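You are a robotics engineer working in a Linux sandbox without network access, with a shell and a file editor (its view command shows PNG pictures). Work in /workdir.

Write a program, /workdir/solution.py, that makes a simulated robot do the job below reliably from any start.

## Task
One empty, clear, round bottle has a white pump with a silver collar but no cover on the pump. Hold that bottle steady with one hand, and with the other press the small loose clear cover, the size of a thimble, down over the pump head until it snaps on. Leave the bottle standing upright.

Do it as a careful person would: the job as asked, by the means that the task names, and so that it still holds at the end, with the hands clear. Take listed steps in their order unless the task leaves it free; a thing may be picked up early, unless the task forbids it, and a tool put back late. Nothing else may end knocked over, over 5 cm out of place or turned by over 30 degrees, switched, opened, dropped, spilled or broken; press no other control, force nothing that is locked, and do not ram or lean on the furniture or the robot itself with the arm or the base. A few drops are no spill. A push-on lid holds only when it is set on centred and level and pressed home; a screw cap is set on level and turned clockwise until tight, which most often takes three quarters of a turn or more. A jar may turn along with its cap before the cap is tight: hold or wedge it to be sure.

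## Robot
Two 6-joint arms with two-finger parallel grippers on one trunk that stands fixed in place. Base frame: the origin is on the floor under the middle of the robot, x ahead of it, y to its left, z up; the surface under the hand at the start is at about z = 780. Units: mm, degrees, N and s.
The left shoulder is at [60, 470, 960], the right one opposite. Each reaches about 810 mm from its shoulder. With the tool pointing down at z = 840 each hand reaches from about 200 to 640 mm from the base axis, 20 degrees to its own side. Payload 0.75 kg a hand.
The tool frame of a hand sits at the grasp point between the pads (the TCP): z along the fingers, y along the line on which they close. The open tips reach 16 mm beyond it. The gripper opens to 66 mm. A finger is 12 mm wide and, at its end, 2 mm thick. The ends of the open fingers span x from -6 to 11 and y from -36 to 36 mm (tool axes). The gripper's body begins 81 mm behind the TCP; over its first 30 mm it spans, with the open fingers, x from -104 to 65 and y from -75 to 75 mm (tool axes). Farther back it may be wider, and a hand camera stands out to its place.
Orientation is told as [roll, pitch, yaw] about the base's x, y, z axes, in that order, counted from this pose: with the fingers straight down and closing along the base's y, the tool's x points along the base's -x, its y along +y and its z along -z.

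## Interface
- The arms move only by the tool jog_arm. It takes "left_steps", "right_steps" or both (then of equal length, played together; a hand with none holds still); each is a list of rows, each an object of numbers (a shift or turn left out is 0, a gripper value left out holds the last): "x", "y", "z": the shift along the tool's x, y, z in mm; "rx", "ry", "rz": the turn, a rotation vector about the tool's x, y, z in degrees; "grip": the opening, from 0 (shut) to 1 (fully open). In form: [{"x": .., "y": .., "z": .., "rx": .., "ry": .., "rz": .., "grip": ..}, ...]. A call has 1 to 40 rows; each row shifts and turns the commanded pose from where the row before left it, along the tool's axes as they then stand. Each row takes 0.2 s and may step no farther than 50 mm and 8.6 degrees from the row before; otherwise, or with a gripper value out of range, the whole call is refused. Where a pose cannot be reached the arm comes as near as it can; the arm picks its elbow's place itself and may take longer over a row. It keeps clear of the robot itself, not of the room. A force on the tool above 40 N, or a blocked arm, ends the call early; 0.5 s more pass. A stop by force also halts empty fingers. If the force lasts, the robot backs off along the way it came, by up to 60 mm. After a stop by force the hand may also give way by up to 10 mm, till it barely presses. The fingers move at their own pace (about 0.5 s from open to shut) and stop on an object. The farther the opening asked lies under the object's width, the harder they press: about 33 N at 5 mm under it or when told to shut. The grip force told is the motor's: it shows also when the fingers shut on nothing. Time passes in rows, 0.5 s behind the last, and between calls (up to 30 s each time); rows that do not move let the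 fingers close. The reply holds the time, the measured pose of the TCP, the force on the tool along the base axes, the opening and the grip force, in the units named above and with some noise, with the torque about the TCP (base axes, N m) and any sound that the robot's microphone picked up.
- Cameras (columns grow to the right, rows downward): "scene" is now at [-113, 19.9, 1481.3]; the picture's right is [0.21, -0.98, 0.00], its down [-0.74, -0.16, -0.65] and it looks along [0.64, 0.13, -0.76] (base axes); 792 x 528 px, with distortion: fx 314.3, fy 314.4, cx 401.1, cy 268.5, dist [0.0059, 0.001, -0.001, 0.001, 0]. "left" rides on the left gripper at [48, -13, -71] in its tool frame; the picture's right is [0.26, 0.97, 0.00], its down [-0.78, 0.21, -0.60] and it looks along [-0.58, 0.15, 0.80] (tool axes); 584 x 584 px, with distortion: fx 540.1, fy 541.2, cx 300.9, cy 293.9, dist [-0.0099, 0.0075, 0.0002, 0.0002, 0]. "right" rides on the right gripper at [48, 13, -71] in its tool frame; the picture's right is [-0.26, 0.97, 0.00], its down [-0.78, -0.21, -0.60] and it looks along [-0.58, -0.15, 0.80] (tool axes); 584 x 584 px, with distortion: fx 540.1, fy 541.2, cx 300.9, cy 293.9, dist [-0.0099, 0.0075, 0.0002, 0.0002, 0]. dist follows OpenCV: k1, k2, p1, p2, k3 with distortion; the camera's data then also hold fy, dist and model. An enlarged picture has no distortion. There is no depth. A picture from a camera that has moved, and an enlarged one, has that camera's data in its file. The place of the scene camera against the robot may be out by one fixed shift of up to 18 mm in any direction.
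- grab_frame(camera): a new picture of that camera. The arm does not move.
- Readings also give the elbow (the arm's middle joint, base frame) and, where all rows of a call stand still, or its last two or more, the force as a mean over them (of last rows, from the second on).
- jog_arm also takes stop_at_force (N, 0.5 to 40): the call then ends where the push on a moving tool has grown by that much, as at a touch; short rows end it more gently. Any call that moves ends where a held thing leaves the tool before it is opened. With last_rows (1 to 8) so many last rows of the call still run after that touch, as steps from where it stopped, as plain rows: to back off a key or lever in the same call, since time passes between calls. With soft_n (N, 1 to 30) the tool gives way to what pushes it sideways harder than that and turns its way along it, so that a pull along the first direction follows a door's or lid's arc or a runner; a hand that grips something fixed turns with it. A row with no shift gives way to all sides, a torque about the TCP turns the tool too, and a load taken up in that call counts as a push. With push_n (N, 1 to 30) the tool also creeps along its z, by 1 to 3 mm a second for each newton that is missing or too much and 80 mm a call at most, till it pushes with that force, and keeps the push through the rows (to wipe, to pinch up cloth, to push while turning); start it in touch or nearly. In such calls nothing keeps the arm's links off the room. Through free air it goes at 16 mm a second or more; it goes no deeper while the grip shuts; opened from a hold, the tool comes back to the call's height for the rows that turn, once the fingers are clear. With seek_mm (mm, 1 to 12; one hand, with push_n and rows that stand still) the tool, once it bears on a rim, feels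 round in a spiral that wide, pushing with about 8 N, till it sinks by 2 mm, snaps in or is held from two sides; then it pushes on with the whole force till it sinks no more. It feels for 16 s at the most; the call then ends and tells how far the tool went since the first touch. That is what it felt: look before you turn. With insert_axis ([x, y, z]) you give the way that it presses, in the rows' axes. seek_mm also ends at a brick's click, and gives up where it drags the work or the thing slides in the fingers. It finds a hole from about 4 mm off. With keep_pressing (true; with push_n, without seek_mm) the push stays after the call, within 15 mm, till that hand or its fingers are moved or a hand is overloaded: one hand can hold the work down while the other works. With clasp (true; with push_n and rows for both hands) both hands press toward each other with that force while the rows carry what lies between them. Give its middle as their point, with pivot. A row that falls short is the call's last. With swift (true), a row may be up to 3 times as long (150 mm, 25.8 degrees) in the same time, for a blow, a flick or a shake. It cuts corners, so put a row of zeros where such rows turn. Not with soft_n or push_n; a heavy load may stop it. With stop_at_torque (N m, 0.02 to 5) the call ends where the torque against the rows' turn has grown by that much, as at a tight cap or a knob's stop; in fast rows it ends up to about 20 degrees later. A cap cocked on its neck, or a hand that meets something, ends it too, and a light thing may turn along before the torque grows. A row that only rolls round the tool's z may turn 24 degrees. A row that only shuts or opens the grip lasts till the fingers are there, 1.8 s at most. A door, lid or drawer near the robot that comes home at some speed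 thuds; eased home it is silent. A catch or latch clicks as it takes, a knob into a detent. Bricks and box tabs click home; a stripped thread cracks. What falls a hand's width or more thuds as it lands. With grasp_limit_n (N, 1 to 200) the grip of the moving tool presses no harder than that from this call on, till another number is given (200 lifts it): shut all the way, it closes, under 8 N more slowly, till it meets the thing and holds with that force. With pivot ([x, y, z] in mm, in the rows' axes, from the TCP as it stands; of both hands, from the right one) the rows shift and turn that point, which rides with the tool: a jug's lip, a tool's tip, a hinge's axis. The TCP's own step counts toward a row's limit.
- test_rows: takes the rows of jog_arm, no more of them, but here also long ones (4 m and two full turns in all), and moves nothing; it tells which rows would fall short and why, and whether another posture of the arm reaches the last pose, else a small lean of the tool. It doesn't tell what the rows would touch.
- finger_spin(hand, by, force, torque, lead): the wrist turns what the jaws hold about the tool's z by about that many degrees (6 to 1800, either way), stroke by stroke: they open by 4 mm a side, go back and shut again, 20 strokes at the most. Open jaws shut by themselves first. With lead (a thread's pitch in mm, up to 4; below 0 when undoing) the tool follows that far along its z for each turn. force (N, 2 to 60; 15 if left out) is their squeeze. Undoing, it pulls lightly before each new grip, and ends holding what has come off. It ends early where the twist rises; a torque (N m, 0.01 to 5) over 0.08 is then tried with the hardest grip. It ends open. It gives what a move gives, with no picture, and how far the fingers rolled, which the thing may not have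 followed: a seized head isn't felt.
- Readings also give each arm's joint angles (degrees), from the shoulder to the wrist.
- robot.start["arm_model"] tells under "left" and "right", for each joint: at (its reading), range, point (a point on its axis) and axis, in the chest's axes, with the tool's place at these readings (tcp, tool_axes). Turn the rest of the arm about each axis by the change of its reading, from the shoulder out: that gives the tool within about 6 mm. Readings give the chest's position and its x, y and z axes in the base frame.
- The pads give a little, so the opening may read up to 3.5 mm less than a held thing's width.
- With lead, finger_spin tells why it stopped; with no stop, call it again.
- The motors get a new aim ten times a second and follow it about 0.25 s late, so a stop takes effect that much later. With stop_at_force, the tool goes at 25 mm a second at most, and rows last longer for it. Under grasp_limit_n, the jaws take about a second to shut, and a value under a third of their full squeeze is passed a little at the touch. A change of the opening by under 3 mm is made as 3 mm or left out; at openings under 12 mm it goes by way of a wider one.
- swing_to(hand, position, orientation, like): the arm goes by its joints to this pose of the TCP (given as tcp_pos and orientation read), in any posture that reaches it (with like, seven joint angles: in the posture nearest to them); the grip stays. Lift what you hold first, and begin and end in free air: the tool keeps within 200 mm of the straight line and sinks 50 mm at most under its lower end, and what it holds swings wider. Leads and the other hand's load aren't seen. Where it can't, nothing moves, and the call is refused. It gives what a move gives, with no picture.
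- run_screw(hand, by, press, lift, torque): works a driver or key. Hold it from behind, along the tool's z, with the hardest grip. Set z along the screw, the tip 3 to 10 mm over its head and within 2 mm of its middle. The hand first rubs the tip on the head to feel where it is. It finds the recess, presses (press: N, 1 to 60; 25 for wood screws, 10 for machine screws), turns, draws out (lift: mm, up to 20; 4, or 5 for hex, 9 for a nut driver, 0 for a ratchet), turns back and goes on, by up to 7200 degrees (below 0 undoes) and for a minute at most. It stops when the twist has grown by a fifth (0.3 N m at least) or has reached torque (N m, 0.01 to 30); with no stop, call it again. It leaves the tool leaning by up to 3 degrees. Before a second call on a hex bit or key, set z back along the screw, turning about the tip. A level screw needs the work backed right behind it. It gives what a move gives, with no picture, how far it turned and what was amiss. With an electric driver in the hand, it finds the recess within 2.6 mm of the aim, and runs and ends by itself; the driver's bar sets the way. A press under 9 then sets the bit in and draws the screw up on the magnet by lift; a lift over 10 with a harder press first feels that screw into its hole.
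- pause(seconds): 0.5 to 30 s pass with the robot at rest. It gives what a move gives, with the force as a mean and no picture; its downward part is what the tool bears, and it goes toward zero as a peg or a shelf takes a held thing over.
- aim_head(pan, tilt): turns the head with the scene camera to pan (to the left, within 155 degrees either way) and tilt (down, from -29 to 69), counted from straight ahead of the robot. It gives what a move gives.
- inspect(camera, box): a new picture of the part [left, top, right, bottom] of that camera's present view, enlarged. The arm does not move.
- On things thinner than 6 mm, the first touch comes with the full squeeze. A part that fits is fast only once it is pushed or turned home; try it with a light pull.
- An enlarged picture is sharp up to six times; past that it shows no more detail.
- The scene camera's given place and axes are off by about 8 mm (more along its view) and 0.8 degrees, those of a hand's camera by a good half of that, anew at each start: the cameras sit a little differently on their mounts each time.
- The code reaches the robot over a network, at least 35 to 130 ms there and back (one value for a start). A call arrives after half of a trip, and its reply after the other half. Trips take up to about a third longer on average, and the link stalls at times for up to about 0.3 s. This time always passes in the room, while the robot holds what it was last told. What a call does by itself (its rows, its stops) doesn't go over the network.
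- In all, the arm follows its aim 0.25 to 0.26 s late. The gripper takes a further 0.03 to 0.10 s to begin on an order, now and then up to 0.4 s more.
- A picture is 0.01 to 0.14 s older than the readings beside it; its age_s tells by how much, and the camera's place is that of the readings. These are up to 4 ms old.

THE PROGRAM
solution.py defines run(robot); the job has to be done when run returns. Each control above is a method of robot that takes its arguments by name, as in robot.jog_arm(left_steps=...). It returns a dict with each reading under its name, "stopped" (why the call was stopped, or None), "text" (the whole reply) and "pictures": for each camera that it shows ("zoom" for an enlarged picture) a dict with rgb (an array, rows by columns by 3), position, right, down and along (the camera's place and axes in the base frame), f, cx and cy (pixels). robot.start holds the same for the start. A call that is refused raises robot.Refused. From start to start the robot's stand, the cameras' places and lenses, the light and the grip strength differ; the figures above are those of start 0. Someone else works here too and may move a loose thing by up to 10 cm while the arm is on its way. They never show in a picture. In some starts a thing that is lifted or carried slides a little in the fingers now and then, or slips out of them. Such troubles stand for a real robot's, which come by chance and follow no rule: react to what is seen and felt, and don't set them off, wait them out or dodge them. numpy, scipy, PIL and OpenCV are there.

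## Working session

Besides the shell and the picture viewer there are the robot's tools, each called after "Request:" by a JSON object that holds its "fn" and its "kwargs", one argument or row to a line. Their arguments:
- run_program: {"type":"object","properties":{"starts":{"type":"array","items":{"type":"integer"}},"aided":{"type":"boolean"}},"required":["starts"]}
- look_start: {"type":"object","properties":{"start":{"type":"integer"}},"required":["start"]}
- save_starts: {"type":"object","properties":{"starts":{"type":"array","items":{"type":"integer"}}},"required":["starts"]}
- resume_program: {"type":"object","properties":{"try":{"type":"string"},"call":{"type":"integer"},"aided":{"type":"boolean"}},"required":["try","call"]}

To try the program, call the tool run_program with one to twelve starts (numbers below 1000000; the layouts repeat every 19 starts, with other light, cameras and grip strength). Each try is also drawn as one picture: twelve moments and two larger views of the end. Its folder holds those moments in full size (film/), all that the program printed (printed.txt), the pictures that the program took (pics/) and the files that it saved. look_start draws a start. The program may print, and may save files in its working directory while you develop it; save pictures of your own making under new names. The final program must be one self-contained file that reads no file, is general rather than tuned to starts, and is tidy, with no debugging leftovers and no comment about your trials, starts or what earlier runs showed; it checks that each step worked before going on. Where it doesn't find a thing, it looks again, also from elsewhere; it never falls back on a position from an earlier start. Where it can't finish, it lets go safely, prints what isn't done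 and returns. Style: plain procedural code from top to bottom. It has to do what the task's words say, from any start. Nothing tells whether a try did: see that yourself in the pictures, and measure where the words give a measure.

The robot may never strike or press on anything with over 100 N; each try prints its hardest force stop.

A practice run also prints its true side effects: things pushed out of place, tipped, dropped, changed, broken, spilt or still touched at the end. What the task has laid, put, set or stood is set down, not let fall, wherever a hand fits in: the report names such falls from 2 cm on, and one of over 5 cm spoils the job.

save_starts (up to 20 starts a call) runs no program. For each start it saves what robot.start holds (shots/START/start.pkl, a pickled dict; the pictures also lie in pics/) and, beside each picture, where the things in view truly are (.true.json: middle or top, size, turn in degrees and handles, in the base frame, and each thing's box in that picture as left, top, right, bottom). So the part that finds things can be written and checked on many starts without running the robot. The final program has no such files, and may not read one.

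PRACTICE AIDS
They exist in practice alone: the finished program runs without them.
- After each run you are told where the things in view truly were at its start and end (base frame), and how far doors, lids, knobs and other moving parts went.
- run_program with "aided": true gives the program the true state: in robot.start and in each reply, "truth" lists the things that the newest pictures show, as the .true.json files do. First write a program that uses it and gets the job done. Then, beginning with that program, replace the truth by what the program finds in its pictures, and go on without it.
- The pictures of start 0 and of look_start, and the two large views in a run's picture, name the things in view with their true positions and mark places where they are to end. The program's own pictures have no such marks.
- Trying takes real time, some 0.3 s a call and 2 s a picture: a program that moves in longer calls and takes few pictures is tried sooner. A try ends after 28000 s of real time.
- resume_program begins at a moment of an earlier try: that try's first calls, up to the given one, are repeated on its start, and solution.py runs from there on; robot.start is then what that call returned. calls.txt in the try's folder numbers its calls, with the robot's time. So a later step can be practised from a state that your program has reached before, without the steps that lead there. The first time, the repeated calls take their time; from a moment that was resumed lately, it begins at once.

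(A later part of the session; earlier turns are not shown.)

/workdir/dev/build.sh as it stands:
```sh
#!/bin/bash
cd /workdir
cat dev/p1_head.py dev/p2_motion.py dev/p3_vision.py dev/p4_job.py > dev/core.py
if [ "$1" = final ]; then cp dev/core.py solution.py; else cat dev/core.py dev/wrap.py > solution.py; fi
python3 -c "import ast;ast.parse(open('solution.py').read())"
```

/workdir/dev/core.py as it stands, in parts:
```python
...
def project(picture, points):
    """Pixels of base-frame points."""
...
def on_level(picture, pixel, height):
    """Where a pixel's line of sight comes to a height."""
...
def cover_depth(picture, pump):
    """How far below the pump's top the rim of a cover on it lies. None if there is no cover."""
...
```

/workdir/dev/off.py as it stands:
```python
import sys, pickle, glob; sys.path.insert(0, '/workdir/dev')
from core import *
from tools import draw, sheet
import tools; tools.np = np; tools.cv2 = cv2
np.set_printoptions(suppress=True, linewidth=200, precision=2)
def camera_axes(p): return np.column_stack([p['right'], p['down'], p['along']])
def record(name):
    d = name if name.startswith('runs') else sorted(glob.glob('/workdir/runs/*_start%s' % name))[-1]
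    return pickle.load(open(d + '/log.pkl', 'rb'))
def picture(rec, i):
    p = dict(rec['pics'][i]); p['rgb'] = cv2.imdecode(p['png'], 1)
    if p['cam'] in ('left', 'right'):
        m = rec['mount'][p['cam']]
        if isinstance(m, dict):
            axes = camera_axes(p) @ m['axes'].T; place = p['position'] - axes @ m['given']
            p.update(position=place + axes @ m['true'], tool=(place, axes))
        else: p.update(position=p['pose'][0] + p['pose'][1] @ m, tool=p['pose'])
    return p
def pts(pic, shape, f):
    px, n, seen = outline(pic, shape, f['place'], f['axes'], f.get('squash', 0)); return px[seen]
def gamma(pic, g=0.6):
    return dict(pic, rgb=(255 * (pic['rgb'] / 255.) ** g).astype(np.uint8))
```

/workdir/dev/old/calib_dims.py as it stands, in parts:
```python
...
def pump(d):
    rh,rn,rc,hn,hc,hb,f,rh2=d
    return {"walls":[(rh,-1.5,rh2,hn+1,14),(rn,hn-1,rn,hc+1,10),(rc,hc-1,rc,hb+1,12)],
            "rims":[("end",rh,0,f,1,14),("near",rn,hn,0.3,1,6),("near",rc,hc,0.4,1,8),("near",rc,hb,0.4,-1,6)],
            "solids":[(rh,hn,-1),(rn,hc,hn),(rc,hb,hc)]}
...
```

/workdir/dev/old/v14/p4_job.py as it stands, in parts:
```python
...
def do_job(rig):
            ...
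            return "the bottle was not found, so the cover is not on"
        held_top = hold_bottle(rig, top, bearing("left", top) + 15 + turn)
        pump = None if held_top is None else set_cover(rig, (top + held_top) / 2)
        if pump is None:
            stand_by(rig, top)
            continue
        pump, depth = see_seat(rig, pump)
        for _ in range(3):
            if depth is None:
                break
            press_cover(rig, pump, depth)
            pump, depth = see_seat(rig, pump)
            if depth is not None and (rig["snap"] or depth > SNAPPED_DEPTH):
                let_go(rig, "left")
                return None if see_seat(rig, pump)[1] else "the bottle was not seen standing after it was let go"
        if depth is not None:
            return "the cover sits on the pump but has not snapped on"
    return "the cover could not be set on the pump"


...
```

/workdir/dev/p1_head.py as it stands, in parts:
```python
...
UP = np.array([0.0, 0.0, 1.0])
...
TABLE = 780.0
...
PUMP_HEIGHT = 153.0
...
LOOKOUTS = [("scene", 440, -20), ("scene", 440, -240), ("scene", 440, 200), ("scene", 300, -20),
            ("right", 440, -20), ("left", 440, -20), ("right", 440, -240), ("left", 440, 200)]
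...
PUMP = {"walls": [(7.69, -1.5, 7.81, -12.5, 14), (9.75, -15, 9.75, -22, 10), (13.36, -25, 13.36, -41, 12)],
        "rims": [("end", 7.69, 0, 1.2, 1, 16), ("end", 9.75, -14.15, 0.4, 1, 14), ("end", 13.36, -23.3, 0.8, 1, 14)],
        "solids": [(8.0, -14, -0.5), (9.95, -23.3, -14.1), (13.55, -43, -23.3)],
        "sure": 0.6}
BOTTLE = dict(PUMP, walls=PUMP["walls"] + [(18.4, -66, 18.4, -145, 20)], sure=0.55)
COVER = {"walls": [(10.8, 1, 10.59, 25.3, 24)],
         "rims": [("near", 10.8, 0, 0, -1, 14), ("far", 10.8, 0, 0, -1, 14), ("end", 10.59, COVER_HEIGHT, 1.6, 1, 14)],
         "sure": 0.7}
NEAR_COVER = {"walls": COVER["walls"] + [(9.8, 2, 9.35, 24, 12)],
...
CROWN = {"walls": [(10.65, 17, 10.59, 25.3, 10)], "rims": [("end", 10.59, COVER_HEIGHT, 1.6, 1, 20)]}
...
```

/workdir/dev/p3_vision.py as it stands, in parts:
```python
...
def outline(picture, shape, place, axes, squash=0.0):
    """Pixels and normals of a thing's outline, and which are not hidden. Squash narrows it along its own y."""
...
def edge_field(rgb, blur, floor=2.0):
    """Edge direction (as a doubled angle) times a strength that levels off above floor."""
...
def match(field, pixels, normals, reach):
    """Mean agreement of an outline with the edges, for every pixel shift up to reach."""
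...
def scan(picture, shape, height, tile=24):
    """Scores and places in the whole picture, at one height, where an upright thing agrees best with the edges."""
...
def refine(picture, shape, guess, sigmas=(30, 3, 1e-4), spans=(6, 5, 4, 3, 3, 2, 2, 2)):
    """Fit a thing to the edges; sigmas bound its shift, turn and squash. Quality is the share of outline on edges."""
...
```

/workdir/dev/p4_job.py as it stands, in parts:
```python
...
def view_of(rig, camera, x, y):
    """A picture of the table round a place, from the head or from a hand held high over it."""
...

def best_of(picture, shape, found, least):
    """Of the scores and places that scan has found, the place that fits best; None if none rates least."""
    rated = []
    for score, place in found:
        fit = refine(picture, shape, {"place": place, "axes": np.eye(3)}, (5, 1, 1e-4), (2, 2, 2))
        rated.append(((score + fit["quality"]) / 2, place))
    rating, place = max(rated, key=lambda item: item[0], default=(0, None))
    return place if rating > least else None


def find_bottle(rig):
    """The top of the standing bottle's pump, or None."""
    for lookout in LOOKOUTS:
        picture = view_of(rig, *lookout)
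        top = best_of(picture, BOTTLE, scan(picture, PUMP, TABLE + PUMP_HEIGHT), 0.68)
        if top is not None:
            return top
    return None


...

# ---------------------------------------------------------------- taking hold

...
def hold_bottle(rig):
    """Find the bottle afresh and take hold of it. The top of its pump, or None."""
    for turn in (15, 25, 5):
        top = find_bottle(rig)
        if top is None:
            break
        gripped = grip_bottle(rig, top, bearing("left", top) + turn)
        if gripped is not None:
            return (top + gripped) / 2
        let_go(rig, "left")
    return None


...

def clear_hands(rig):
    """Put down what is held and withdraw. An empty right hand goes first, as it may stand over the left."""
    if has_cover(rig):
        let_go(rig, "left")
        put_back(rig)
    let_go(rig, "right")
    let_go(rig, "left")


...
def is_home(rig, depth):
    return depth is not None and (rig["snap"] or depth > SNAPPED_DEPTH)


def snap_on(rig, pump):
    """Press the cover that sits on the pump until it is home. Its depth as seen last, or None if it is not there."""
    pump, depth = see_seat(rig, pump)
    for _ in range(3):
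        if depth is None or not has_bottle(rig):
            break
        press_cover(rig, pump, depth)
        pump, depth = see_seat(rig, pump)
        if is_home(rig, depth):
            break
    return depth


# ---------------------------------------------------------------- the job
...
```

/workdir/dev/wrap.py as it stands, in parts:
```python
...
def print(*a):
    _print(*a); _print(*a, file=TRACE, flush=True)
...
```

Request:
{"fn": "run_program", "kwargs": {
  "starts": [5,6,7,8,9,10,11,12],
  "aided": true
}}

```text
start 5: the program ran to its end; ended at 127 s after 87 calls; force stops 0; side effects: none; picture: runs/018_start5/film.png
truly, at the start (base frame, mm): round bottle middle [500.0, -70.0, 843.0], turned -90.0 degrees; treatment pump middle [500.0, -70.0, 853.0], turned -90.0 degrees; clear round bottle pump head middle [500.0, -70.0, 925.0], slid to -0.0 (shut 0.0, open 5.0); overcap middle [340.0, -100.0, 794.0], turned -90.0 degrees; round bottle middle [517.0, 111.0, 799.0], turned 2.0 degrees; round bottle middle [555.0, 111.0, 799.0], turned 2.0 degrees; round bottle middle [593.0, 112.0, 799.0], turned 1.0 degrees; round bottle middle [630.0, 114.0, 799.0], turned -179.0 degrees
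truly, at the end (base frame, mm): round bottle middle [503.0, -68.0, 843.0], turned -88.0 degrees; treatment pump middle [503.0, -68.0, 853.0], turned -88.0 degrees; overcap middle [503.0, -68.0, 924.0], turned -58.0 degrees; clear round bottle pump head middle [503.0, -68.0, 925.0], slid to -0.0 (shut 0.0, open 5.0); square bottle middle [503.0, 435.0, 838.0], turned -78.0 degrees; round bottle middle [517.0, 111.0, 799.0], turned 2.0 degrees; round bottle middle [555.0, 111.0, 799.0], turned 2.0 degrees; slim bottle middle [595.0, 410.0, 854.0], turned -90.0 degrees; treatment pump middle [627.0, -447.0, 857.0], turned -90.0 degrees; drip tray middle [575.0, -395.0, 791.0], turned -90.0 degrees; round bottle middle [593.0, 112.0, 799.0], turned 1.0 degrees; overcap middle [590.0, 545.0, 946.0], turned -90.0 degrees; brown slim bottle pump head middle [590.0, 545.0, 948.0], slid to -0.0 (shut 0.0, open 5.0); medium treatment pump middle [590.0, 545.0, 864.0], turned -90.0 degrees; lotion sample bottle middle [627.0, -447.0, 846.0], turned -90.0 degrees; round bottle middle [630.0, 114.0, 799.0], turned -179.0 degrees
truly, parts that move: clear round bottle pump head slides from 0 (shut) to 5 (open) mm: -0 at the start, -0 to -0 on the way, -0 at the end; clear lotion sample bottle pump head slides from 0 (shut) to 5 (open) mm: -0 at the start, -0 to -0 on the way, -0 at the end; brown slim bottle pump head slides from 0 (shut) to 5 (open) mm: -0 at the start, -0 to -0 on the way, -0 at the end
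FAULT 320 ('high', 26.0)
pressed 5 True
Done: the cover is on and the bottle stands.
END [503. -68. 924.] 0 [503. -68. 853.] 0 calls 87 pics 27

start 6: the program ran to its end; ended at 142 s after 89 calls; force stops 0; side effects: none; picture: runs/018_start6/film.png
truly, at the start (base frame, mm): round bottle middle [550.0, -70.0, 843.0], turned -90.0 degrees; treatment pump middle [550.0, -70.0, 853.0], turned -90.0 degrees; clear round bottle pump head middle [550.0, -70.0, 925.0], slid to -0.0 (shut 0.0, open 5.0); overcap middle [390.0, -100.0, 794.0], turned -90.0 degrees; round bottle middle [567.0, 111.0, 799.0], turned 2.0 degrees; round bottle middle [605.0, 111.0, 799.0], turned 2.0 degrees; round bottle middle [643.0, 112.0, 799.0], turned 1.0 degrees; round bottle middle [680.0, 114.0, 799.0], turned -179.0 degrees; overcap middle [677.0, -447.0, 927.0], turned -90.0 degrees; clear lotion sample bottle pump head middle [677.0, -447.0, 929.0], slid to -0.0 (shut 0.0, open 5.0); treatment pump middle [677.0, -447.0, 857.0], turned -90.0 degrees; short treatment pump middle [553.0, 435.0, 848.0], turned -78.0 degrees; drip tray middle [625.0, -395.0, 791.0], turned -90.0 degrees
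truly, at the end (base frame, mm): round bottle middle [552.0, -69.0, 843.0], turned -90.0 degrees; treatment pump middle [552.0, -69.0, 853.0], turned -90.0 degrees; overcap middle [552.0, -69.0, 923.0], turned -64.0 degrees; clear round bottle pump head middle [552.0, -69.0, 925.0], slid to -0.0 (shut 0.0, open 5.0); square bottle middle [553.0, 435.0, 838.0], turned -78.0 degrees; round bottle middle [567.0, 111.0, 799.0], turned 2.0 degrees; round bottle middle [605.0, 111.0, 799.0], turned 2.0 degrees; slim bottle middle [645.0, 410.0, 854.0], turned -90.0 degrees; overcap middle [677.0, -447.0, 927.0], turned -90.0 degrees; clear lotion sample bottle pump head middle [677.0, -447.0, 929.0], slid to -0.0 (shut 0.0, open 5.0); drip tray middle [625.0, -395.0, 791.0], turned -90.0 degrees; treatment pump middle [677.0, -447.0, 857.0], turned -90.0 degrees; round bottle middle [643.0, 112.0, 799.0], turned 1.0 degrees
truly, parts that move: clear round bottle pump head slides from 0 (shut) to 5 (open) mm: -0 at the start, -0 to -0 on the way, -0 at the end; clear lotion sample bottle pump head slides from 0 (shut) to 5 (open) mm: -0 at the start, -0 to -0 on the way, -0 at the end; brown slim bottle pump head slides from 0 (shut) to 5 (open) mm: -0 at the start, -0 to -0 on the way, -0 at the end
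FAULT 415 hands
pressed 4 True
Done: the cover is on and the bottle stands.
END [552. -69. 923.] 0 [552. -69. 853.] 0 calls 89 pics 23

start 7: the program ran to its end; ended at 140 s after 83 calls; force stops 0; side effects: none; picture: runs/018_start7/film.png
truly, at the start (base frame, mm): round bottle middle [500.0, -20.0, 843.0], turned -90.0 degrees; treatment pump middle [500.0, -20.0, 853.0], turned -90.0 degrees; clear round bottle pump head middle [500.0, -20.0, 925.0], slid to -0.0 (shut 0.0, open 5.0); overcap middle [340.0, -50.0, 794.0], turned -90.0 degrees; round bottle middle [517.0, 161.0, 799.0], turned 2.0 degrees; round bottle middle [555.0, 161.0, 799.0], turned 2.0 degrees; round bottle middle [593.0, 162.0, 799.0], turned 1.0 degrees; round bottle middle [630.0, 164.0, 799.0], turned -179.0 degrees; overcap middle [503.0, 485.0, 914.0], turned -78.0 degrees; clear square bottle pump head middle [503.0, 485.0, 916.0], slid to -0.0 (shut 0.0, open 5.0); short treatment pump middle [503.0, 485.0, 848.0], turned -78.0 degrees
truly, at the end (base frame, mm): round bottle middle [503.0, -18.0, 843.0], turned -89.0 degrees; treatment pump middle [503.0, -18.0, 853.0], turned -89.0 degrees; round bottle middle [517.0, 161.0, 799.0], turned 2.0 degrees; overcap middle [503.0, -18.0, 923.0], turned -58.0 degrees; clear round bottle pump head middle [503.0, -18.0, 925.0], slid to -0.0 (shut 0.0, open 5.0); square bottle middle [503.0, 485.0, 838.0], turned -78.0 degrees; overcap middle [627.0, -397.0, 927.0], turned -90.0 degrees; clear lotion sample bottle pump head middle [627.0, -397.0, 929.0], slid to -0.0 (shut 0.0, open 5.0); round bottle middle [555.0, 161.0, 799.0], turned 2.0 degrees; treatment pump middle [627.0, -397.0, 857.0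], turned -90.0 degrees; drip tray middle [575.0, -345.0, 791.0], turned -90.0 degrees; round bottle middle [593.0, 162.0, 799.0], turned 1.0 degrees; slim bottle middle [595.0, 460.0, 854.0], turned -90.0 degrees; lotion sample bottle middle [627.0, -397.0, 846.0], turned -90.0 degrees; round bottle middle [630.0, 164.0, 799.0], turned -179.0 degrees
truly, parts that move: clear round bottle pump head slides from 0 (shut) to 5 (open) mm: -0 at the start, -0 to -0 on the way, -0 at the end; clear square bottle pump head slides from 0 (shut) to 5 (open) mm: -0 at the start, -0 to -0 on the way, -0 at the end; clear lotion sample bottle pump head slides from 0 (shut) to 5 (open) mm: -0 at the start, -0 to -0 on the way, -0 at the end
FAULT 322 left
pressed 5 True
Done: the cover is on and the bottle stands.
END [503. -18. 923.] 0 [503. -18. 853.] 0 calls 83 pics 22

start 8: the program ran to its end; ended at 153 s after 105 calls; force stops 0; side effects: none; picture: runs/018_start8/film.png
truly, at the start (base frame, mm): round bottle middle [500.0, -70.0, 843.0], turned -90.0 degrees; treatment pump middle [500.0, -70.0, 853.0], turned -90.0 degrees; overcap middle [627.0, -447.0, 927.0], turned -90.0 degrees; clear lotion sample bottle pump head middle [627.0, -447.0, 929.0], slid to -0.0 (shut 0.0, open 5.0); treatment pump middle [627.0, -447.0, 857.0], turned -90.0 degrees; clear round bottle pump head middle [500.0, -70.0, 925.0], slid to -0.0 (shut 0.0, open 5.0); drip tray middle [575.0, -395.0, 791.0], turned -90.0 degrees; lotion sample bottle middle [627.0, -447.0, 846.0], turned -90.0 degrees; overcap middle [340.0, -100.0, 794.0], turned -90.0 degrees; round bottle middle [517.0, 111.0, 799.0], turned 2.0 degrees; round bottle middle [555.0,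 111.0, 799.0], turned 2.0 degrees; small beaker middle [615.0, -575.0, 808.0], turned -105.0 degrees; round bottle middle [593.0, 112.0, 799.0], turned 1.0 degrees; stirring paddle middle [486.0, -660.0, 784.0], turned -87.0 degrees; scale tare key middle [775.0, -420.0, 803.0], slid to -0.0 (shut 0.0, open 2.0); round bottle middle [630.0, 114.0, 799.0], turned -179.0 degrees
truly, at the end (base frame, mm): round bottle middle [502.0, -69.0, 843.0], turned -90.0 degrees; treatment pump middle [502.0, -69.0, 853.0], turned -90.0 degrees; short treatment pump middle [503.0, 435.0, 848.0], turned -78.0 degrees; overcap middle [502.0, -69.0, 923.0], turned -69.0 degrees; clear round bottle pump head middle [502.0, -69.0, 925.0], slid to -0.0 (shut 0.0, open 5.0); square bottle middle [503.0, 435.0, 838.0], turned -78.0 degrees; round bottle middle [517.0, 111.0, 799.0], turned 2.0 degrees; round bottle middle [555.0, 111.0, 799.0], turned 2.0 degrees; slim bottle middle [595.0, 410.0, 854.0], turned -90.0 degrees; overcap middle [627.0, -447.0, 927.0], turned -90.0 degrees; treatment pump middle [627.0, -447.0, 857.0], turned -90.0 degrees; drip tray middle [575.0, -395.0, 791.0], turned -90.0 degrees; slim bottle middle [585.0, 475.0, 854.0], turned -90.0 degrees; round bottle middle [593.0, 112.0, 799.0], turned 1.0 degrees; overcap middle [590.0, 545.0, 946.0], turned -90.0 degrees; brown slim bottle pump head middle [590.0, 545.0, 948.0], slid to -0.0 (shut 0.0, open 5.0)
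truly, parts that move: clear lotion sample bottle pump head slides from 0 (shut) to 5 (open) mm: -0 at the start, -0 to -0 on the way, -0 at the end; clear round bottle pump head slides from 0 (shut) to 5 (open) mm: -0 at the start, -0 to -0 on the way, -0 at the end; scale tare key slides from 0 (shut) to 2 (open) mm: -0 at the start, -0 to -0 on the way, -0 at the end; clear square bottle pump head slides from 0 (shut) to 5 (open) mm: -0 at the start, -0 to -0 on the way, -0 at the end; brown slim bottle pump head slides from 0 (shut) to 5 (open) mm: -0 at the start, -0 to -0 on the way, -0 at the end
FAULT 416 ('off', (0, 90, 0), (60, -70, 0))
  UNSURE pic 4 do_job/pick_cover/close_in COVER 0.61
pick_cover FAILED call 12
  UNSURE pic 16 do_job/hold_bottle/grip_bottle/close_in BOTTLE 0.52
grip_bottle FAILED call 43
pressed 4 True
Done: the cover is on and the bottle stands.
END [502. -69. 923.] 0 [502. -69. 853.] 0 calls 105 pics 34

start 9: the program ran to its end; ended at 158 s after 104 calls; force stops 0; side effects: none; picture: runs/018_start9/film.png
truly, at the start (base frame, mm): round bottle middle [550.0, -70.0, 843.0], turned -90.0 degrees; treatment pump middle [550.0, -70.0, 853.0], turned -90.0 degrees; clear round bottle pump head middle [550.0, -70.0, 925.0], slid to -0.0 (shut 0.0, open 5.0); overcap middle [390.0, -100.0, 794.0], turned -90.0 degrees; round bottle middle [567.0, 111.0, 799.0], turned 2.0 degrees; round bottle middle [605.0, 111.0, 799.0], turned 2.0 degrees
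truly, at the end (base frame, mm): round bottle middle [552.0, -69.0, 843.0], turned -90.0 degrees; treatment pump middle [552.0, -69.0, 853.0], turned -90.0 degrees; overcap middle [552.0, -69.0, 923.0], turned -51.0 degrees; clear round bottle pump head middle [552.0, -69.0, 925.0], slid to -0.0 (shut 0.0, open 5.0); square bottle middle [553.0, 435.0, 838.0], turned -78.0 degrees; round bottle middle [567.0, 111.0, 799.0], turned 2.0 degrees; round bottle middle [605.0, 111.0, 799.0], turned 2.0 degrees; slim bottle middle [645.0, 410.0, 854.0], turned -90.0 degrees; overcap middle [677.0, -447.0, 927.0], turned -90.0 degrees; clear lotion sample bottle pump head middle [677.0, -447.0, 929.0], slid to -0.0 (shut 0.0, open 5.0); drip tray middle [625.0, -395.0, 791.0], turned -90.0 degrees; treatment pump middle [677.0, -447.0, 857.0], turned -90.0 degrees; slim bottle middle [635.0, 475.0, 854.0], turned -90.0 degrees; round bottle middle [643.0, 112.0, 799.0], turned 1.0 degrees
truly, parts that move: clear round bottle pump head slides from 0 (shut) to 5 (open) mm: -0 at the start, -0 to -0 on the way, -0 at the end; clear lotion sample bottle pump head slides from 0 (shut) to 5 (open) mm: -0 at the start, -0 to -0 on the way, -0 at the end; clear square bottle pump head slides from 0 (shut) to 5 (open) mm: -0 at the start, -0 to -0 on the way, -0 at the end
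FAULT 304 ('off', (80, -40, 0), (-60, -70, 0))
  UNSURE pic 4 do_job/pick_cover/close_in COVER 0.68
pick_cover FAILED call 12
  UNSURE pic 16 do_job/hold_bottle/grip_bottle/close_in BOTTLE 0.24
grip_bottle FAILED call 43
pressed 4 True
Done: the cover is on and the bottle stands.
END [552. -69. 923.] 0 [552. -69. 853.] 0 calls 104 pics 34

start 10: the program ran to its end; ended at 212 s after 146 calls; force stops 0; side effects: none; picture: runs/018_start10/film.png
truly, at the start (base frame, mm): round bottle middle [500.0, -20.0, 843.0], turned -90.0 degrees; treatment pump middle [500.0, -20.0, 853.0], turned -90.0 degrees; clear round bottle pump head middle [500.0, -20.0, 925.0], slid to -0.0 (shut 0.0, open 5.0); overcap middle [340.0, -50.0, 794.0], turned -90.0 degrees; overcap middle [627.0, -397.0, 927.0], turned -90.0 degrees; clear lotion sample bottle pump head middle [627.0, -397.0, 929.0], slid to -0.0 (shut 0.0, open 5.0); treatment pump middle [627.0, -397.0, 857.0], turned -90.0 degrees; drip tray middle [575.0, -345.0, 791.0], turned -90.0 degrees; round bottle middle [517.0, 161.0, 799.0], turned 2.0 degrees; lotion sample bottle middle [627.0, -397.0, 846.0], turned -90.0 degrees; round bottle middle [555.0, 161.0, 799.0], turned 2.0 degrees; round bottle middle [593.0, 162.0, 799.0], turned 1.0 degrees
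truly, at the end (base frame, mm): round bottle middle [501.0, -18.0, 843.0], turned -85.0 degrees; treatment pump middle [501.0, -18.0, 853.0], turned -85.0 degrees; short treatment pump middle [503.0, 485.0, 848.0], turned -78.0 degrees; overcap middle [501.0, -18.0, 923.0], turned -56.0 degrees; clear round bottle pump head middle [502.0, -18.0, 925.0], slid to -0.0 (shut 0.0, open 5.0); round bottle middle [517.0, 161.0, 799.0], turned 2.0 degrees; overcap middle [627.0, -397.0, 927.0], turned -90.0 degrees; clear lotion sample bottle pump head middle [627.0, -397.0, 929.0], slid to -0.0 (shut 0.0, open 5.0); square bottle middle [503.0, 485.0, 838.0], turned -78.0 degrees; round bottle middle [555.0, 161.0, 799.0], turned 2.0 degrees; treatment pump middle [627.0, -397.0, 857.0], turned -90.0 degrees; drip tray middle [575.0, -345.0, 791.0], turned -90.0 degrees; round bottle middle [593.0, 162.0, 799.0], turned 1.0 degrees; lotion sample bottle middle [627.0, -397.0, 846.0], turned -90.0 degrees; slim bottle middle [595.0, 460.0, 854.0], turned -90.0 degrees; round bottle middle [630.0, 164.0, 799.0], turned -179.0 degrees
truly, parts that move: clear round bottle pump head slides from 0 (shut) to 5 (open) mm: -0 at the start, -0 to -0 on the way, -0 at the end; clear lotion sample bottle pump head slides from 0 (shut) to 5 (open) mm: -0 at the start, -0 to -0 on the way, -0 at the end; clear square bottle pump head slides from 0 (shut) to 5 (open) mm: -0 at the start, -0 to -0 on the way, -0 at the end; brown slim bottle pump head slides from 0 (shut) to 5 (open) mm: -0 at the start, -0 to -0 on the way, -0 at the end
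FAULT 362 ('off', (-60, -60, 0), (-70, 60, 0))
  UNSURE pic 15 do_job/bring_over PUMP 0.48
  UNSURE pic 16 do_job/bring_over PUMP 0.4
  UNSURE pic 17 do_job/bring_over PUMP 0.48
bring_over FAILED call 46
pressed 3 True
Done: the cover is on and the bottle stands.
END [501. -18. 923.] 0 [501. -18. 853.] 0 calls 146 pics 45

start 11: the program ran to its end; ended at 128 s after 91 calls; force stops 0; side effects: none; picture: runs/018_start11/film.png
truly, at the start (base frame, mm): round bottle middle [500.0, -70.0, 843.0], turned -90.0 degrees; treatment pump middle [500.0, -70.0, 853.0], turned -90.0 degrees; clear round bottle pump head middle [500.0, -70.0, 925.0], slid to -0.0 (shut 0.0, open 5.0); overcap middle [340.0, -100.0, 794.0], turned -90.0 degrees; overcap middle [627.0, -447.0, 927.0], turned -90.0 degrees; clear lotion sample bottle pump head middle [627.0, -447.0, 929.0], slid to -0.0 (shut 0.0, open 5.0); round bottle middle [517.0, 111.0, 799.0], turned 2.0 degrees; treatment pump middle [627.0, -447.0, 857.0], turned -90.0 degrees; drip tray middle [575.0, -395.0, 791.0], turned -90.0 degrees; round bottle middle [555.0, 111.0, 799.0], turned 2.0 degrees; lotion sample bottle middle [627.0, -447.0, 846.0], turned -90.0 degrees; round bottle middle [593.0, 112.0, 799.0], turned 1.0 degrees; overcap middle [503.0, 435.0, 914.0], turned -78.0 degrees; clear square bottle pump head middle [503.0, 435.0, 916.0], slid to -0.0 (shut 0.0, open 5.0)
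truly, at the end (base frame, mm): round bottle middle [500.0, -68.0, 843.0], turned -89.0 degrees; treatment pump middle [500.0, -68.0, 853.0], turned -89.0 degrees; short treatment pump middle [503.0, 435.0, 848.0], turned -78.0 degrees; overcap middle [500.0, -68.0, 923.0], turned -56.0 degrees; clear round bottle pump head middle [500.0, -68.0, 925.0], slid to -0.0 (shut 0.0, open 5.0); square bottle middle [503.0, 435.0, 838.0], turned -78.0 degrees; round bottle middle [517.0, 111.0, 799.0], turned 2.0 degrees; slim bottle middle [595.0, 410.0, 854.0], turned -90.0 degrees; round bottle middle [555.0, 111.0, 799.0], turned 2.0 degrees; overcap middle [627.0, -447.0, 927.0], turned -90.0 degrees; clear lotion sample bottle pump head middle [627.0, -447.0, 929.0], slid to -0.0 (shut 0.0, open 5.0); treatment pump middle [627.0, -447.0, 857.0], turned -90.0 degrees; drip tray middle [575.0, -395.0, 791.0], turned -90.0 degrees; slim bottle middle [585.0, 475.0, 854.0], turned -90.0 degrees; brown slim bottle pump head middle [590.0, 545.0, 948.0], slid to -0.0 (shut 0.0, open 5.0); round bottle middle [593.0, 112.0, 799.0], turned 1.0 degrees
truly, parts that move: clear round bottle pump head slides from 0 (shut) to 5 (open) mm: -0 at the start, -0 to -0 on the way, -0 at the end; clear lotion sample bottle pump head slides from 0 (shut) to 5 (open) mm: -0 at the start, -0 to -0 on the way, -0 at the end; clear square bottle pump head slides from 0 (shut) to 5 (open) mm: -0 at the start, -0 to -0 on the way, -0 at the end; brown slim bottle pump head slides from 0 (shut) to 5 (open) mm: -0 at the start, -0 to -0 on the way, -0 at the end
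FAULT 337 ('high', 31.0)
SLID [ 1.2 -0.1 -1.2] 3.2 pic 16
  UNSURE pic 18 do_job/lower_cover PUMP 0.0
pressed 4 True
Done: the cover is on and the bottle stands.
END [500. -68. 923.] 0 [500. -68. 853.] 0 calls 91 pics 27

start 12: the program ran to its end; ended at 146 s after 96 calls; force stops 0; side effects: none; picture: runs/018_start12/film.png
truly, at the start (base frame, mm): round bottle middle [550.0, -70.0, 843.0], turned -90.0 degrees; treatment pump middle [550.0, -70.0, 853.0], turned -90.0 degrees; clear round bottle pump head middle [550.0, -70.0, 925.0], slid to -0.0 (shut 0.0, open 5.0); overcap middle [390.0, -100.0, 794.0], turned -90.0 degrees; round bottle middle [567.0, 111.0, 799.0], turned 2.0 degrees; round bottle middle [605.0, 111.0, 799.0], turned 2.0 degrees
truly, at the end (base frame, mm): round bottle middle [551.0, -70.0, 843.0], turned -90.0 degrees; treatment pump middle [551.0, -70.0, 853.0], turned -90.0 degrees; overcap middle [551.0, -70.0, 923.0], turned -55.0 degrees; clear round bottle pump head middle [551.0, -70.0, 925.0], slid to -0.0 (shut 0.0, open 5.0); short treatment pump middle [553.0, 435.0, 848.0], turned -78.0 degrees; square bottle middle [553.0, 435.0, 838.0], turned -78.0 degrees; round bottle middle [567.0, 111.0, 799.0], turned 2.0 degrees; round bottle middle [605.0, 111.0, 799.0], turned 2.0 degrees; slim bottle middle [645.0, 410.0, 854.0], turned -90.0 degrees; slim bottle middle [635.0, 475.0, 854.0], turned -90.0 degrees; drip tray middle [625.0, -395.0, 791.0], turned -90.0 degrees; treatment pump middle [677.0, -447.0, 857.0], turned -90.0 degrees; round bottle middle [643.0, 112.0, 799.0], turned 1.0 degrees
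truly, parts that move: clear round bottle pump head slides from 0 (shut) to 5 (open) mm: -0 at the start, -0 to -0 on the way, -0 at the end; clear lotion sample bottle pump head slides from 0 (shut) to 5 (open) mm: -0 at the start, -0 to -0 on the way, -0 at the end; clear square bottle pump head slides from 0 (shut) to 5 (open) mm: -0 at the start, -0 to -0 on the way, -0 at the end
FAULT 327 ('off', (40, 40, 0), (40, 45, 0))
  UNSURE pic 11 do_job/hold_bottle/grip_bottle/close_in BOTTLE 0.39
grip_bottle FAILED call 33
pressed 3 True
Done: the cover is on and the bottle stands.
END [551. -70. 923.] 0 [551. -70. 853.] 0 calls 96 pics 29
```

```bash
cd /workdir; cat > /tmp/b.py <<'E'
import sys; sys.path.insert(0,'/workdir/dev')
from off import *
import collections
A=[];G=[];S=collections.defaultdict(list)
for d in sorted(glob.glob('runs/01[45678]_start*')):
    rec=record(d); g=None; first=None; good=None
    for i,name,guess,a,k,f in rec['fits']:
        if name=='BOTTLE' and first is None: g=f['place']
        if name=='PUMP' and first is None: first=guess['place']
        if name=='PUMP' and good is None and f['quality']>0.8: good=f['place']
        if not d.startswith('runs/018'): S[(name,a[0])].append(f['quality'])
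    if 'start10' not in d: A.append(good-first); G.append(good-g)
for n,v in (('avg',A),('gripped',G)):
    v=np.array(v); print(n,v.mean(0),v.std(0),np.percentile(np.linalg.norm(v,axis=1),[50,90,100]))
for k,v in sorted(S.items()): print(k,len(v),np.sort(v)[:5])
E
python3 /tmp/b.py; grep -h "rate" runs/018_start[67]/trace.txt; grep -h "rate.*BOTTLE" runs/01[678]*/trace.txt | awk '{print $4}' | sort | uniq -c | tr '\n' ';';  echo; grep -h "rate.*COVER" runs/01[678]*/trace.txt | awk '{print $4}' | sort | uniq -c | tr '\n' ';'
```

```text
avg [-8.99 -2.34  0.75] [ 9.96 10.45  7.52] [17.09 27.01 31.57]
gripped [-5.64 -3.34 -0.79] [11.06 13.7   9.53] [19.38 32.54 39.36]
('BOTTLE', 6) 51 [0.63 0.71 0.72 0.73 0.73]
('BOTTLE', 8) 51 [0.6  0.68 0.71 0.73 0.74]
('BOTTLE', 12) 14 [0.65 0.8  0.81 0.85 0.87]
('BOTTLE', 14) 39 [0.59 0.6  0.61 0.63 0.72]
('BOTTLE', 60) 53 [0.71 0.71 0.76 0.76 0.77]
('COVER', 4) 38 [0.86 0.88 0.88 0.89 0.89]
('COVER', 6) 38 [0.88 0.89 0.9  0.91 0.91]
('COVER', 8) 38 [0.88 0.89 0.9  0.91 0.91]
('COVER', 12) 38 [0.9  0.9  0.9  0.91 0.91]
('COVER', 60) 38 [0.89 0.89 0.9  0.9  0.9 ]
('NEAR_COVER', 14) 294 [0.46 0.48 0.5  0.52 0.53]
('PUMP', 3) 280 [0. 0. 0. 0. 0.]
('PUMP', 5) 22 [0. 0. 0. 0. 0.]
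('PUMP', 8) 35 [0.66 0.75 0.78 0.79 0.79]
('PUMP', 10) 59 [0.64 0.66 0.69 0.7  0.71]
('PUMP', 12) 14 [0.82 0.84 0.86 0.87 0.88]
('PUMP', 14) 35 [0.42 0.75 0.76 0.76 0.79]
('PUMP', 35) 14 [0.68 0.73 0.82 0.85 0.85]
('PUMP', 45) 38 [0.46 0.7  0.76 0.78 0.83]
('PUMP', 70) 14 [0.61 0.61 0.64 0.66 0.76]
    rate 0 BOTTLE 0.75 0.86 [568. -59. 933.]
    rate 1 COVER 0.93 0.93 [ 402. -100.  780.]
    rate 1 COVER 0.62 0.58 [569. -70. 780.]
    rate 1 COVER 0.61 0.58 [662. -72. 780.]
    rate 1 COVER 0.57 0.53 [654. -47. 780.]
    rate 7 BOTTLE 0.81 0.83 [569. -60. 933.]
    rate 22 BOTTLE 0.80 0.82 [571. -58. 933.]
    rate 0 BOTTLE 0.83 0.86 [485. -15. 933.]
    rate 1 COVER 0.85 0.88 [329. -52. 780.]
    rate 7 BOTTLE 0.80 0.83 [485. -15. 933.]
    rate 21 BOTTLE 0.82 0.86 [489. -13. 933.]
      1 0.71;      2 0.72;      2 0.73;      3 0.74;      6 0.75;      7 0.76;      8 0.77;      5 0.78;     11 0.79;      8 0.80;     10 0.81;      4 0.82;      3 0.83;      2 0.84;      1 0.85;
      1 0.55;      2 0.56;      7 0.57;      4 0.58;      6 0.59;      8 0.60;      7 0.61;      7 0.62;      8 0.63;      1 0.66;      1 0.85;      1 0.88;      1 0.89;      2 0.91;      6 0.92;      5 0.93;      9 0.94;
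```

```bash
cd /workdir; cat > /tmp/e.py <<'E'
import sys; sys.path.insert(0,'/workdir/dev')
from off import *
def crown(p,pump):
    field=edge_field(p['rgb'],1.0); sc=[]
    for depth in np.arange(21.5,25,0.25):
        px,n,_=outline(p,CROWN,pump['place']-depth*pump['axes'][:,2],pump['axes']); sc.append(match(field,px,n,0).max())
    return max(sc)
def rated(p):
    out=[]
    for score,place in scan(p,PUMP,933.):
        fit=refine(p,BOTTLE,{"place":place,"axes":np.eye(3)},(5,1,1e-4),(2,2,2))
        r=(score+fit['quality'])/2
        if r>0.5: out.append((round(float(r),2),place.round(0)[:2].tolist(),round(float(crown(p,fit)),2)))
    return out
rec=record('runs/014_start14')
for i,q in enumerate(rec['pics']):
    if i>30 and q['cam']!='scene': print(i,q['cam'],rated(picture(rec,i)))
for d in sorted(glob.glob('runs/01[678]_start*')):
    rec=record(d); ii=[i for i,q in enumerate(rec['pics']) if 'find_bottle' in q['who']+'' or q['cam']=='zoom' ]
    z=[i for i in ii if rec['pics'][i]['cam']!='scene']
    if z: print(d,rated(picture(rec,z[0])),rated(picture(rec,z[-1])))
E
python3 /tmp/e.py
```

```text
32 zoom [(0.79, [502.0, -74.0], 0.94)]
34 zoom [(0.79, [502.0, -74.0], 0.95)]
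36 zoom [(0.77, [507.0, -67.0], 0.94)]
38 zoom [(0.54, [485.0, 375.0], 0.15)]
40 zoom []
41 right [(0.7, [473.0, -82.0], 0.62)]
42 right [(0.59, [566.0, -450.0], 0.1), (0.51, [511.0, -418.0], 0.26)]
43 right [(0.82, [480.0, -70.0], 0.59), (0.52, [441.0, -54.0], 0.64)]
44 right [(0.61, [452.0, -110.0], 0.42), (0.56, [416.0, -117.0], 0.18)]
runs/016_start14 [(0.81, [501.0, -75.0], -0.09)] [(0.75, [503.0, -75.0], 0.96)]
runs/016_start22 [(0.81, [558.0, -67.0], -0.09)] [(0.81, [561.0, -65.0], 0.83)]
runs/016_start33 [(0.79, [512.0, -55.0], -0.2), (0.5, [475.0, 65.0], 0.33)] [(0.76, [514.0, -54.0], 0.64), (0.51, [475.0, 65.0], 0.37)]
runs/016_start34 [(0.77, [518.0, -21.0], -0.08)] [(0.77, [516.0, -18.0], 0.94)]
runs/016_start42 [(0.77, [517.0, -17.0], -0.11)] [(0.73, [517.0, -13.0], 0.94)]
runs/016_start43 [(0.83, [519.0, -56.0], -0.08)] [(0.79, [523.0, -57.0], 0.71), (0.51, [482.0, 62.0], 0.32)]
runs/016_start44 [(0.78, [557.0, -58.0], 0.1)] [(0.72, [560.0, -61.0], 0.75)]
runs/016_start45 [(0.78, [525.0, -19.0], -0.15)] [(0.75, [524.0, -18.0], 0.92)]
runs/017_start43 [(0.78, [521.0, -56.0], -0.08), (0.52, [481.0, 62.0], 0.39)] [(0.75, [519.0, -56.0], 0.82), (0.5, [481.0, 62.0], 0.31)]
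runs/017_start46 [(0.74, [491.0, -76.0], -0.16)] [(0.71, [491.0, -75.0], 0.8)]
runs/017_start47 [(0.8, [543.0, -63.0], 0.02)] [(0.76, [545.0, -65.0], 0.76)]
runs/017_start48 [(0.76, [486.0, -7.0], -0.15)] [(0.79, [488.0, -7.0], 0.87)]
runs/017_start49 [(0.77, [510.0, -61.0], -0.2)] [(0.76, [510.0, -60.0], 0.72)]
runs/017_start50 [(0.84, [571.0, -77.0], -0.01)] [(0.8, [573.0, -76.0], 0.87)]
runs/018_start10 [(0.81, [513.0, -17.0], -0.09)] [(0.81, [515.0, -15.0], 0.89)]
runs/018_start11 [(0.75, [505.0, -50.0], -0.18)] [(0.77, [504.0, -48.0], 0.94)]
runs/018_start12 [(0.82, [586.0, -74.0], 0.01)] [(0.73, [587.0, -74.0], 0.94)]
runs/018_start5 [(0.75, [506.0, -81.0], -0.13)] [(0.74, [510.0, -79.0], 0.85)]
runs/018_start6 [(0.75, [568.0, -59.0], 0.04)] [(0.8, [571.0, -58.0], 0.63)]
runs/018_start7 [(0.83, [485.0, -15.0], 0.09)] [(0.82, [489.0, -13.0], 0.87)]
runs/018_start8 [(0.8, [524.0, -51.0], -0.13)] [(0.79, [525.0, -50.0], 0.93)]
runs/018_start9 [(0.81, [569.0, -69.0], -0.05)] [(0.72, [570.0, -68.0], 0.92)]
```

```bash
cd /workdir; python3 - <<'E'
p='/workdir/dev/p4_job.py'; s=open(p).read()
a=s.index('def best_of'); b=s.index('# ---------------------------------------------------------------- taking hold')
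s=s[:a]+'''def sightings(picture, shape, found, least):
    """Of the scores and places that scan has found, the places that rate over least, with their fits; best first."""
    rated = []
    for score, place in found:
        fit = refine(picture, shape, {"place": place, "axes": np.eye(3)}, (5, 1, 1e-4), (2, 2, 2))
        rated.append(((score + fit["quality"]) / 2, place, fit))
    return [(place, fit) for rating, place, fit in sorted(rated, key=lambda item: -item[0]) if rating > least]


def find_bottle(rig, covered=False):
    """The top of a standing bottle's pump, bare or with a cover on it, or None."""
    for lookout in LOOKOUTS:
        picture = view_of(rig, *lookout)
        for top, fit in sightings(picture, BOTTLE, scan(picture, PUMP, TABLE + PUMP_HEIGHT), 0.65):
            if (cover_depth(picture, fit) is not None) == covered:
                return top
    return None


def find_cover(rig, top):
    """The place where the loose cover stands, or None. The pump, which looks much like it, is passed over."""
    for lookout in LOOKOUTS:
        picture = view_of(rig, *lookout)
        behind_pump = on_level(picture, project(picture, top - 20 * UP), TABLE)
        for spot, _ in sightings(picture, COVER, scan(picture, COVER, TABLE), 0.72):
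            if np.linalg.norm(spot - behind_pump) > 50:
                return spot
    return None


'''+s[b:]
s=s.replace('''            return (top + gripped) / 2
''','''            return (top + gripped) / 2 if np.linalg.norm(top - gripped) < 45 else gripped
''')
s=s.replace('''        if is_home(rig, depth):
            return None
        if depth is not None:
            return "the cover sits on the pump but has not snapped on"
''','''        if depth is None:
            continue
        if not is_home(rig, depth):
            return "the cover sits on the pump but has not snapped on"

        clear_hands(rig)
        seen = find_bottle(rig, covered=True)
        if seen is None or np.linalg.norm(seen - top) > 100:
            return "the cover snapped on, but the bottle was not seen standing with it afterwards"
        return None
''')
a=s.index('''    clear_hands(rig)
    if undone is None and''')
s=s[:a]+'''    if undone is None:
        print("Done: the cover is on and the bottle stands.")
    else:
        clear_hands(rig)
        print("Not done: " + undone)
'''
open(p,'w').write(s)
p='/workdir/dev/p1_head.py'; s=open(p).read()
s=s.replace('"sure": 0.7}','"sure": 0.75}')
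open(p,'w').write(s)
p='/workdir/dev/wrap.py'; s=open(p).read()
s=s.replace('best_of','sightings')
open(p,'w').write(s)
E
dev/build.sh; cat > /tmp/e.py <<'E'
import sys; sys.path.insert(0,'/workdir/dev')
from off import *
def crown(picture,pump):
    field = edge_field(picture["rgb"], 1.0); sc=[]
    for depth in np.arange(10, 26, 0.1):
        px,n,_=outline(picture,CROWN,pump['place']-depth*pump['axes'][:,2],pump['axes']); sc.append(match(field,px,n,0).max())
    return round(float(max(sc)),2)
B=[];C=[]
for d in sorted(glob.glob('runs/01[45678]_start*')):
    rec=record(d); z=[i for i,q in enumerate(rec['pics']) if q['cam']=='zoom']
    if not z: continue
    for i,L in ((z[0],B),(z[-1],C)):
        if L is C and d<'runs/016': continue
        p=picture(rec,i); r=sightings(p,BOTTLE,scan(p,PUMP,933.),0.65); L.append(crown(p,r[0][1]) if r else None)
print(sorted(B)); print(sorted(C))
E
python3 /tmp/e.py; cat dev/core.py | sed -n '1,70p'
```

```text
[-0.03, -0.0, -0.0, 0.01, 0.03, 0.03, 0.04, 0.04, 0.04, 0.04, 0.04, 0.04, 0.04, 0.05, 0.05, 0.06, 0.06, 0.06, 0.06, 0.06, 0.06, 0.07, 0.07, 0.08, 0.08, 0.09, 0.09, 0.09, 0.1, 0.12, 0.12, 0.13, 0.13, 0.13, 0.13, 0.14, 0.14, 0.15, 0.15, 0.15, 0.15, 0.16, 0.19, 0.2]
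[0.66, 0.72, 0.72, 0.75, 0.76, 0.8, 0.82, 0.84, 0.85, 0.86, 0.87, 0.89, 0.92, 0.92, 0.93, 0.94, 0.94, 0.94, 0.94, 0.96]
"""Snap the small clear cover onto the pump of the open bottle.

The left hand holds the bottle. The right hand sets the cover over the pump head and
presses it home with its shut fingertips. Lengths are in mm and angles in degrees.
"""
import cv2
import numpy as np
from scipy.spatial.transform import Rotation

UP = np.array([0.0, 0.0, 1.0])
DOWN = np.diag([-1.0, 1.0, -1.0])
SIDE = {"left": 1, "right": -1}
TABLE = 780.0
CLEAR_HEIGHT = 1050.0
PUMP_HEIGHT = 153.0
COVER_HEIGHT = 27.6
COVER_GRASP = 19.0  # above the cover's rim
BOTTLE_GRASP = -74.0  # from the pump's top
SNAPPED_DEPTH = 23.1  # a cover whose rim lies farther below the pump's top is home
GRIP_NEWTONS = {"left": 15, "right": 12}
MOST_PUSH_NEWTONS = 36

# Where to look for things, in turn: a camera, and x and y on the table.
LOOKOUTS = [("scene", 440, -20), ("scene", 440, -240), ("scene", 440, 200), ("scene", 300, -20),
            ("right", 440, -20), ("left", 440, -20), ("right", 440, -240), ("left", 440, 200)]

# Round things, about their own z. The pump's origin is the top of its head, the cover's the middle of its rim.
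#   walls: radius and height at both ends, points.
#   rims: which half, radius, height, fillet, facing, points.
#   solids: radius, bottom and top of what hides the outline behind it.
#   sure: the share of the outline that has to lie on edges for a fit to count.
PUMP = {"walls": [(7.69, -1.5, 7.81, -12.5, 14), (9.75, -15, 9.75, -22, 10), (13.36, -25, 13.36, -41, 12)],
        "rims": [("end", 7.69, 0, 1.2, 1, 16), ("end", 9.75, -14.15, 0.4, 1, 14), ("end", 13.36, -23.3, 0.8, 1, 14)],
        "solids": [(8.0, -14, -0.5), (9.95, -23.3, -14.1), (13.55, -43, -23.3)],
        "sure": 0.6}
BOTTLE = dict(PUMP, walls=PUMP["walls"] + [(18.4, -66, 18.4, -145, 20)], sure=0.55)
COVER = {"walls": [(10.8, 1, 10.59, 25.3, 24)],
         "rims": [("near", 10.8, 0, 0, -1, 14), ("far", 10.8, 0, 0, -1, 14), ("end", 10.59, COVER_HEIGHT, 1.6, 1, 14)],
         "sure": 0.75}
NEAR_COVER = {"walls": COVER["walls"] + [(9.8, 2, 9.35, 24, 12)],
              "rims": [("near", 10.8, 0, 0, -1, 20), ("far", 9.8, 0.4, 0, -1, 20), ("far", 8.9, 26.6, 0, 1, 12),
                       ("near", 9.2, 26.8, 0, 1, 12), ("end", 10.59, COVER_HEIGHT, 1.6, 1, 20)],
              "sure": 0.5}
CROWN = {"walls": [(10.65, 17, 10.59, 25.3, 10)], "rims": [("end", 10.59, COVER_HEIGHT, 1.6, 1, 20)]}

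# Leans to try, about a thing's own x and y.
UPRIGHT = [(0, 0)]
SIDEWAYS = [(angle, 0) for angle in range(-8, 9, 2)]
FORE_AND_AFT = [(0, angle) for angle in range(-16, 17, 4)]

# Edges of the open fingers in the tool frame: from, to, points.
FINGERS = {"edges": [((-0.5, 33, 15.1), (8.0, 33, 15.1), 12), ((-1.6, 33, 13.6), (-5.0, 33, -6.9), 14),
                     ((9.2, 34.5, 13.6), (11.9, 36.9, 3.1), 10), ((-1.8, -33, 17.2), (6.7, -33, 17.2), 12),
                     ((-2.8, -33, 15.7), (-6.2, -33, -4.8), 14), ((7.9, -35.4, 15.7), (10.7, -37.8, 5.2), 10)]}
PADS = np.array([2.5, 0.0, 3.0])
FINGERTIP = np.array([8.0, 0.0, 16.2])

# Joints in the order of the arm's model: base, shoulder, (none), elbow, forearm roll, wrist, tool roll.
# TRIM_SHARE weighs them in small corrections; STIFFNESS is in N m per degree.
BASE, SHOULDER = 0, 1
TRIM_SHARE = np.array([1.0, 1.0, 0.0, 0.1, 0.1, 3.0, 0.0])
STIFFNESS = np.array([4.0, 4.0, np.inf, 6.0, 30.0, 30.0, 30.0])


# ---------------------------------------------------------------- geometry

def unit(v):
    return v / np.linalg.norm(v, axis=-1, keepdims=True)
```

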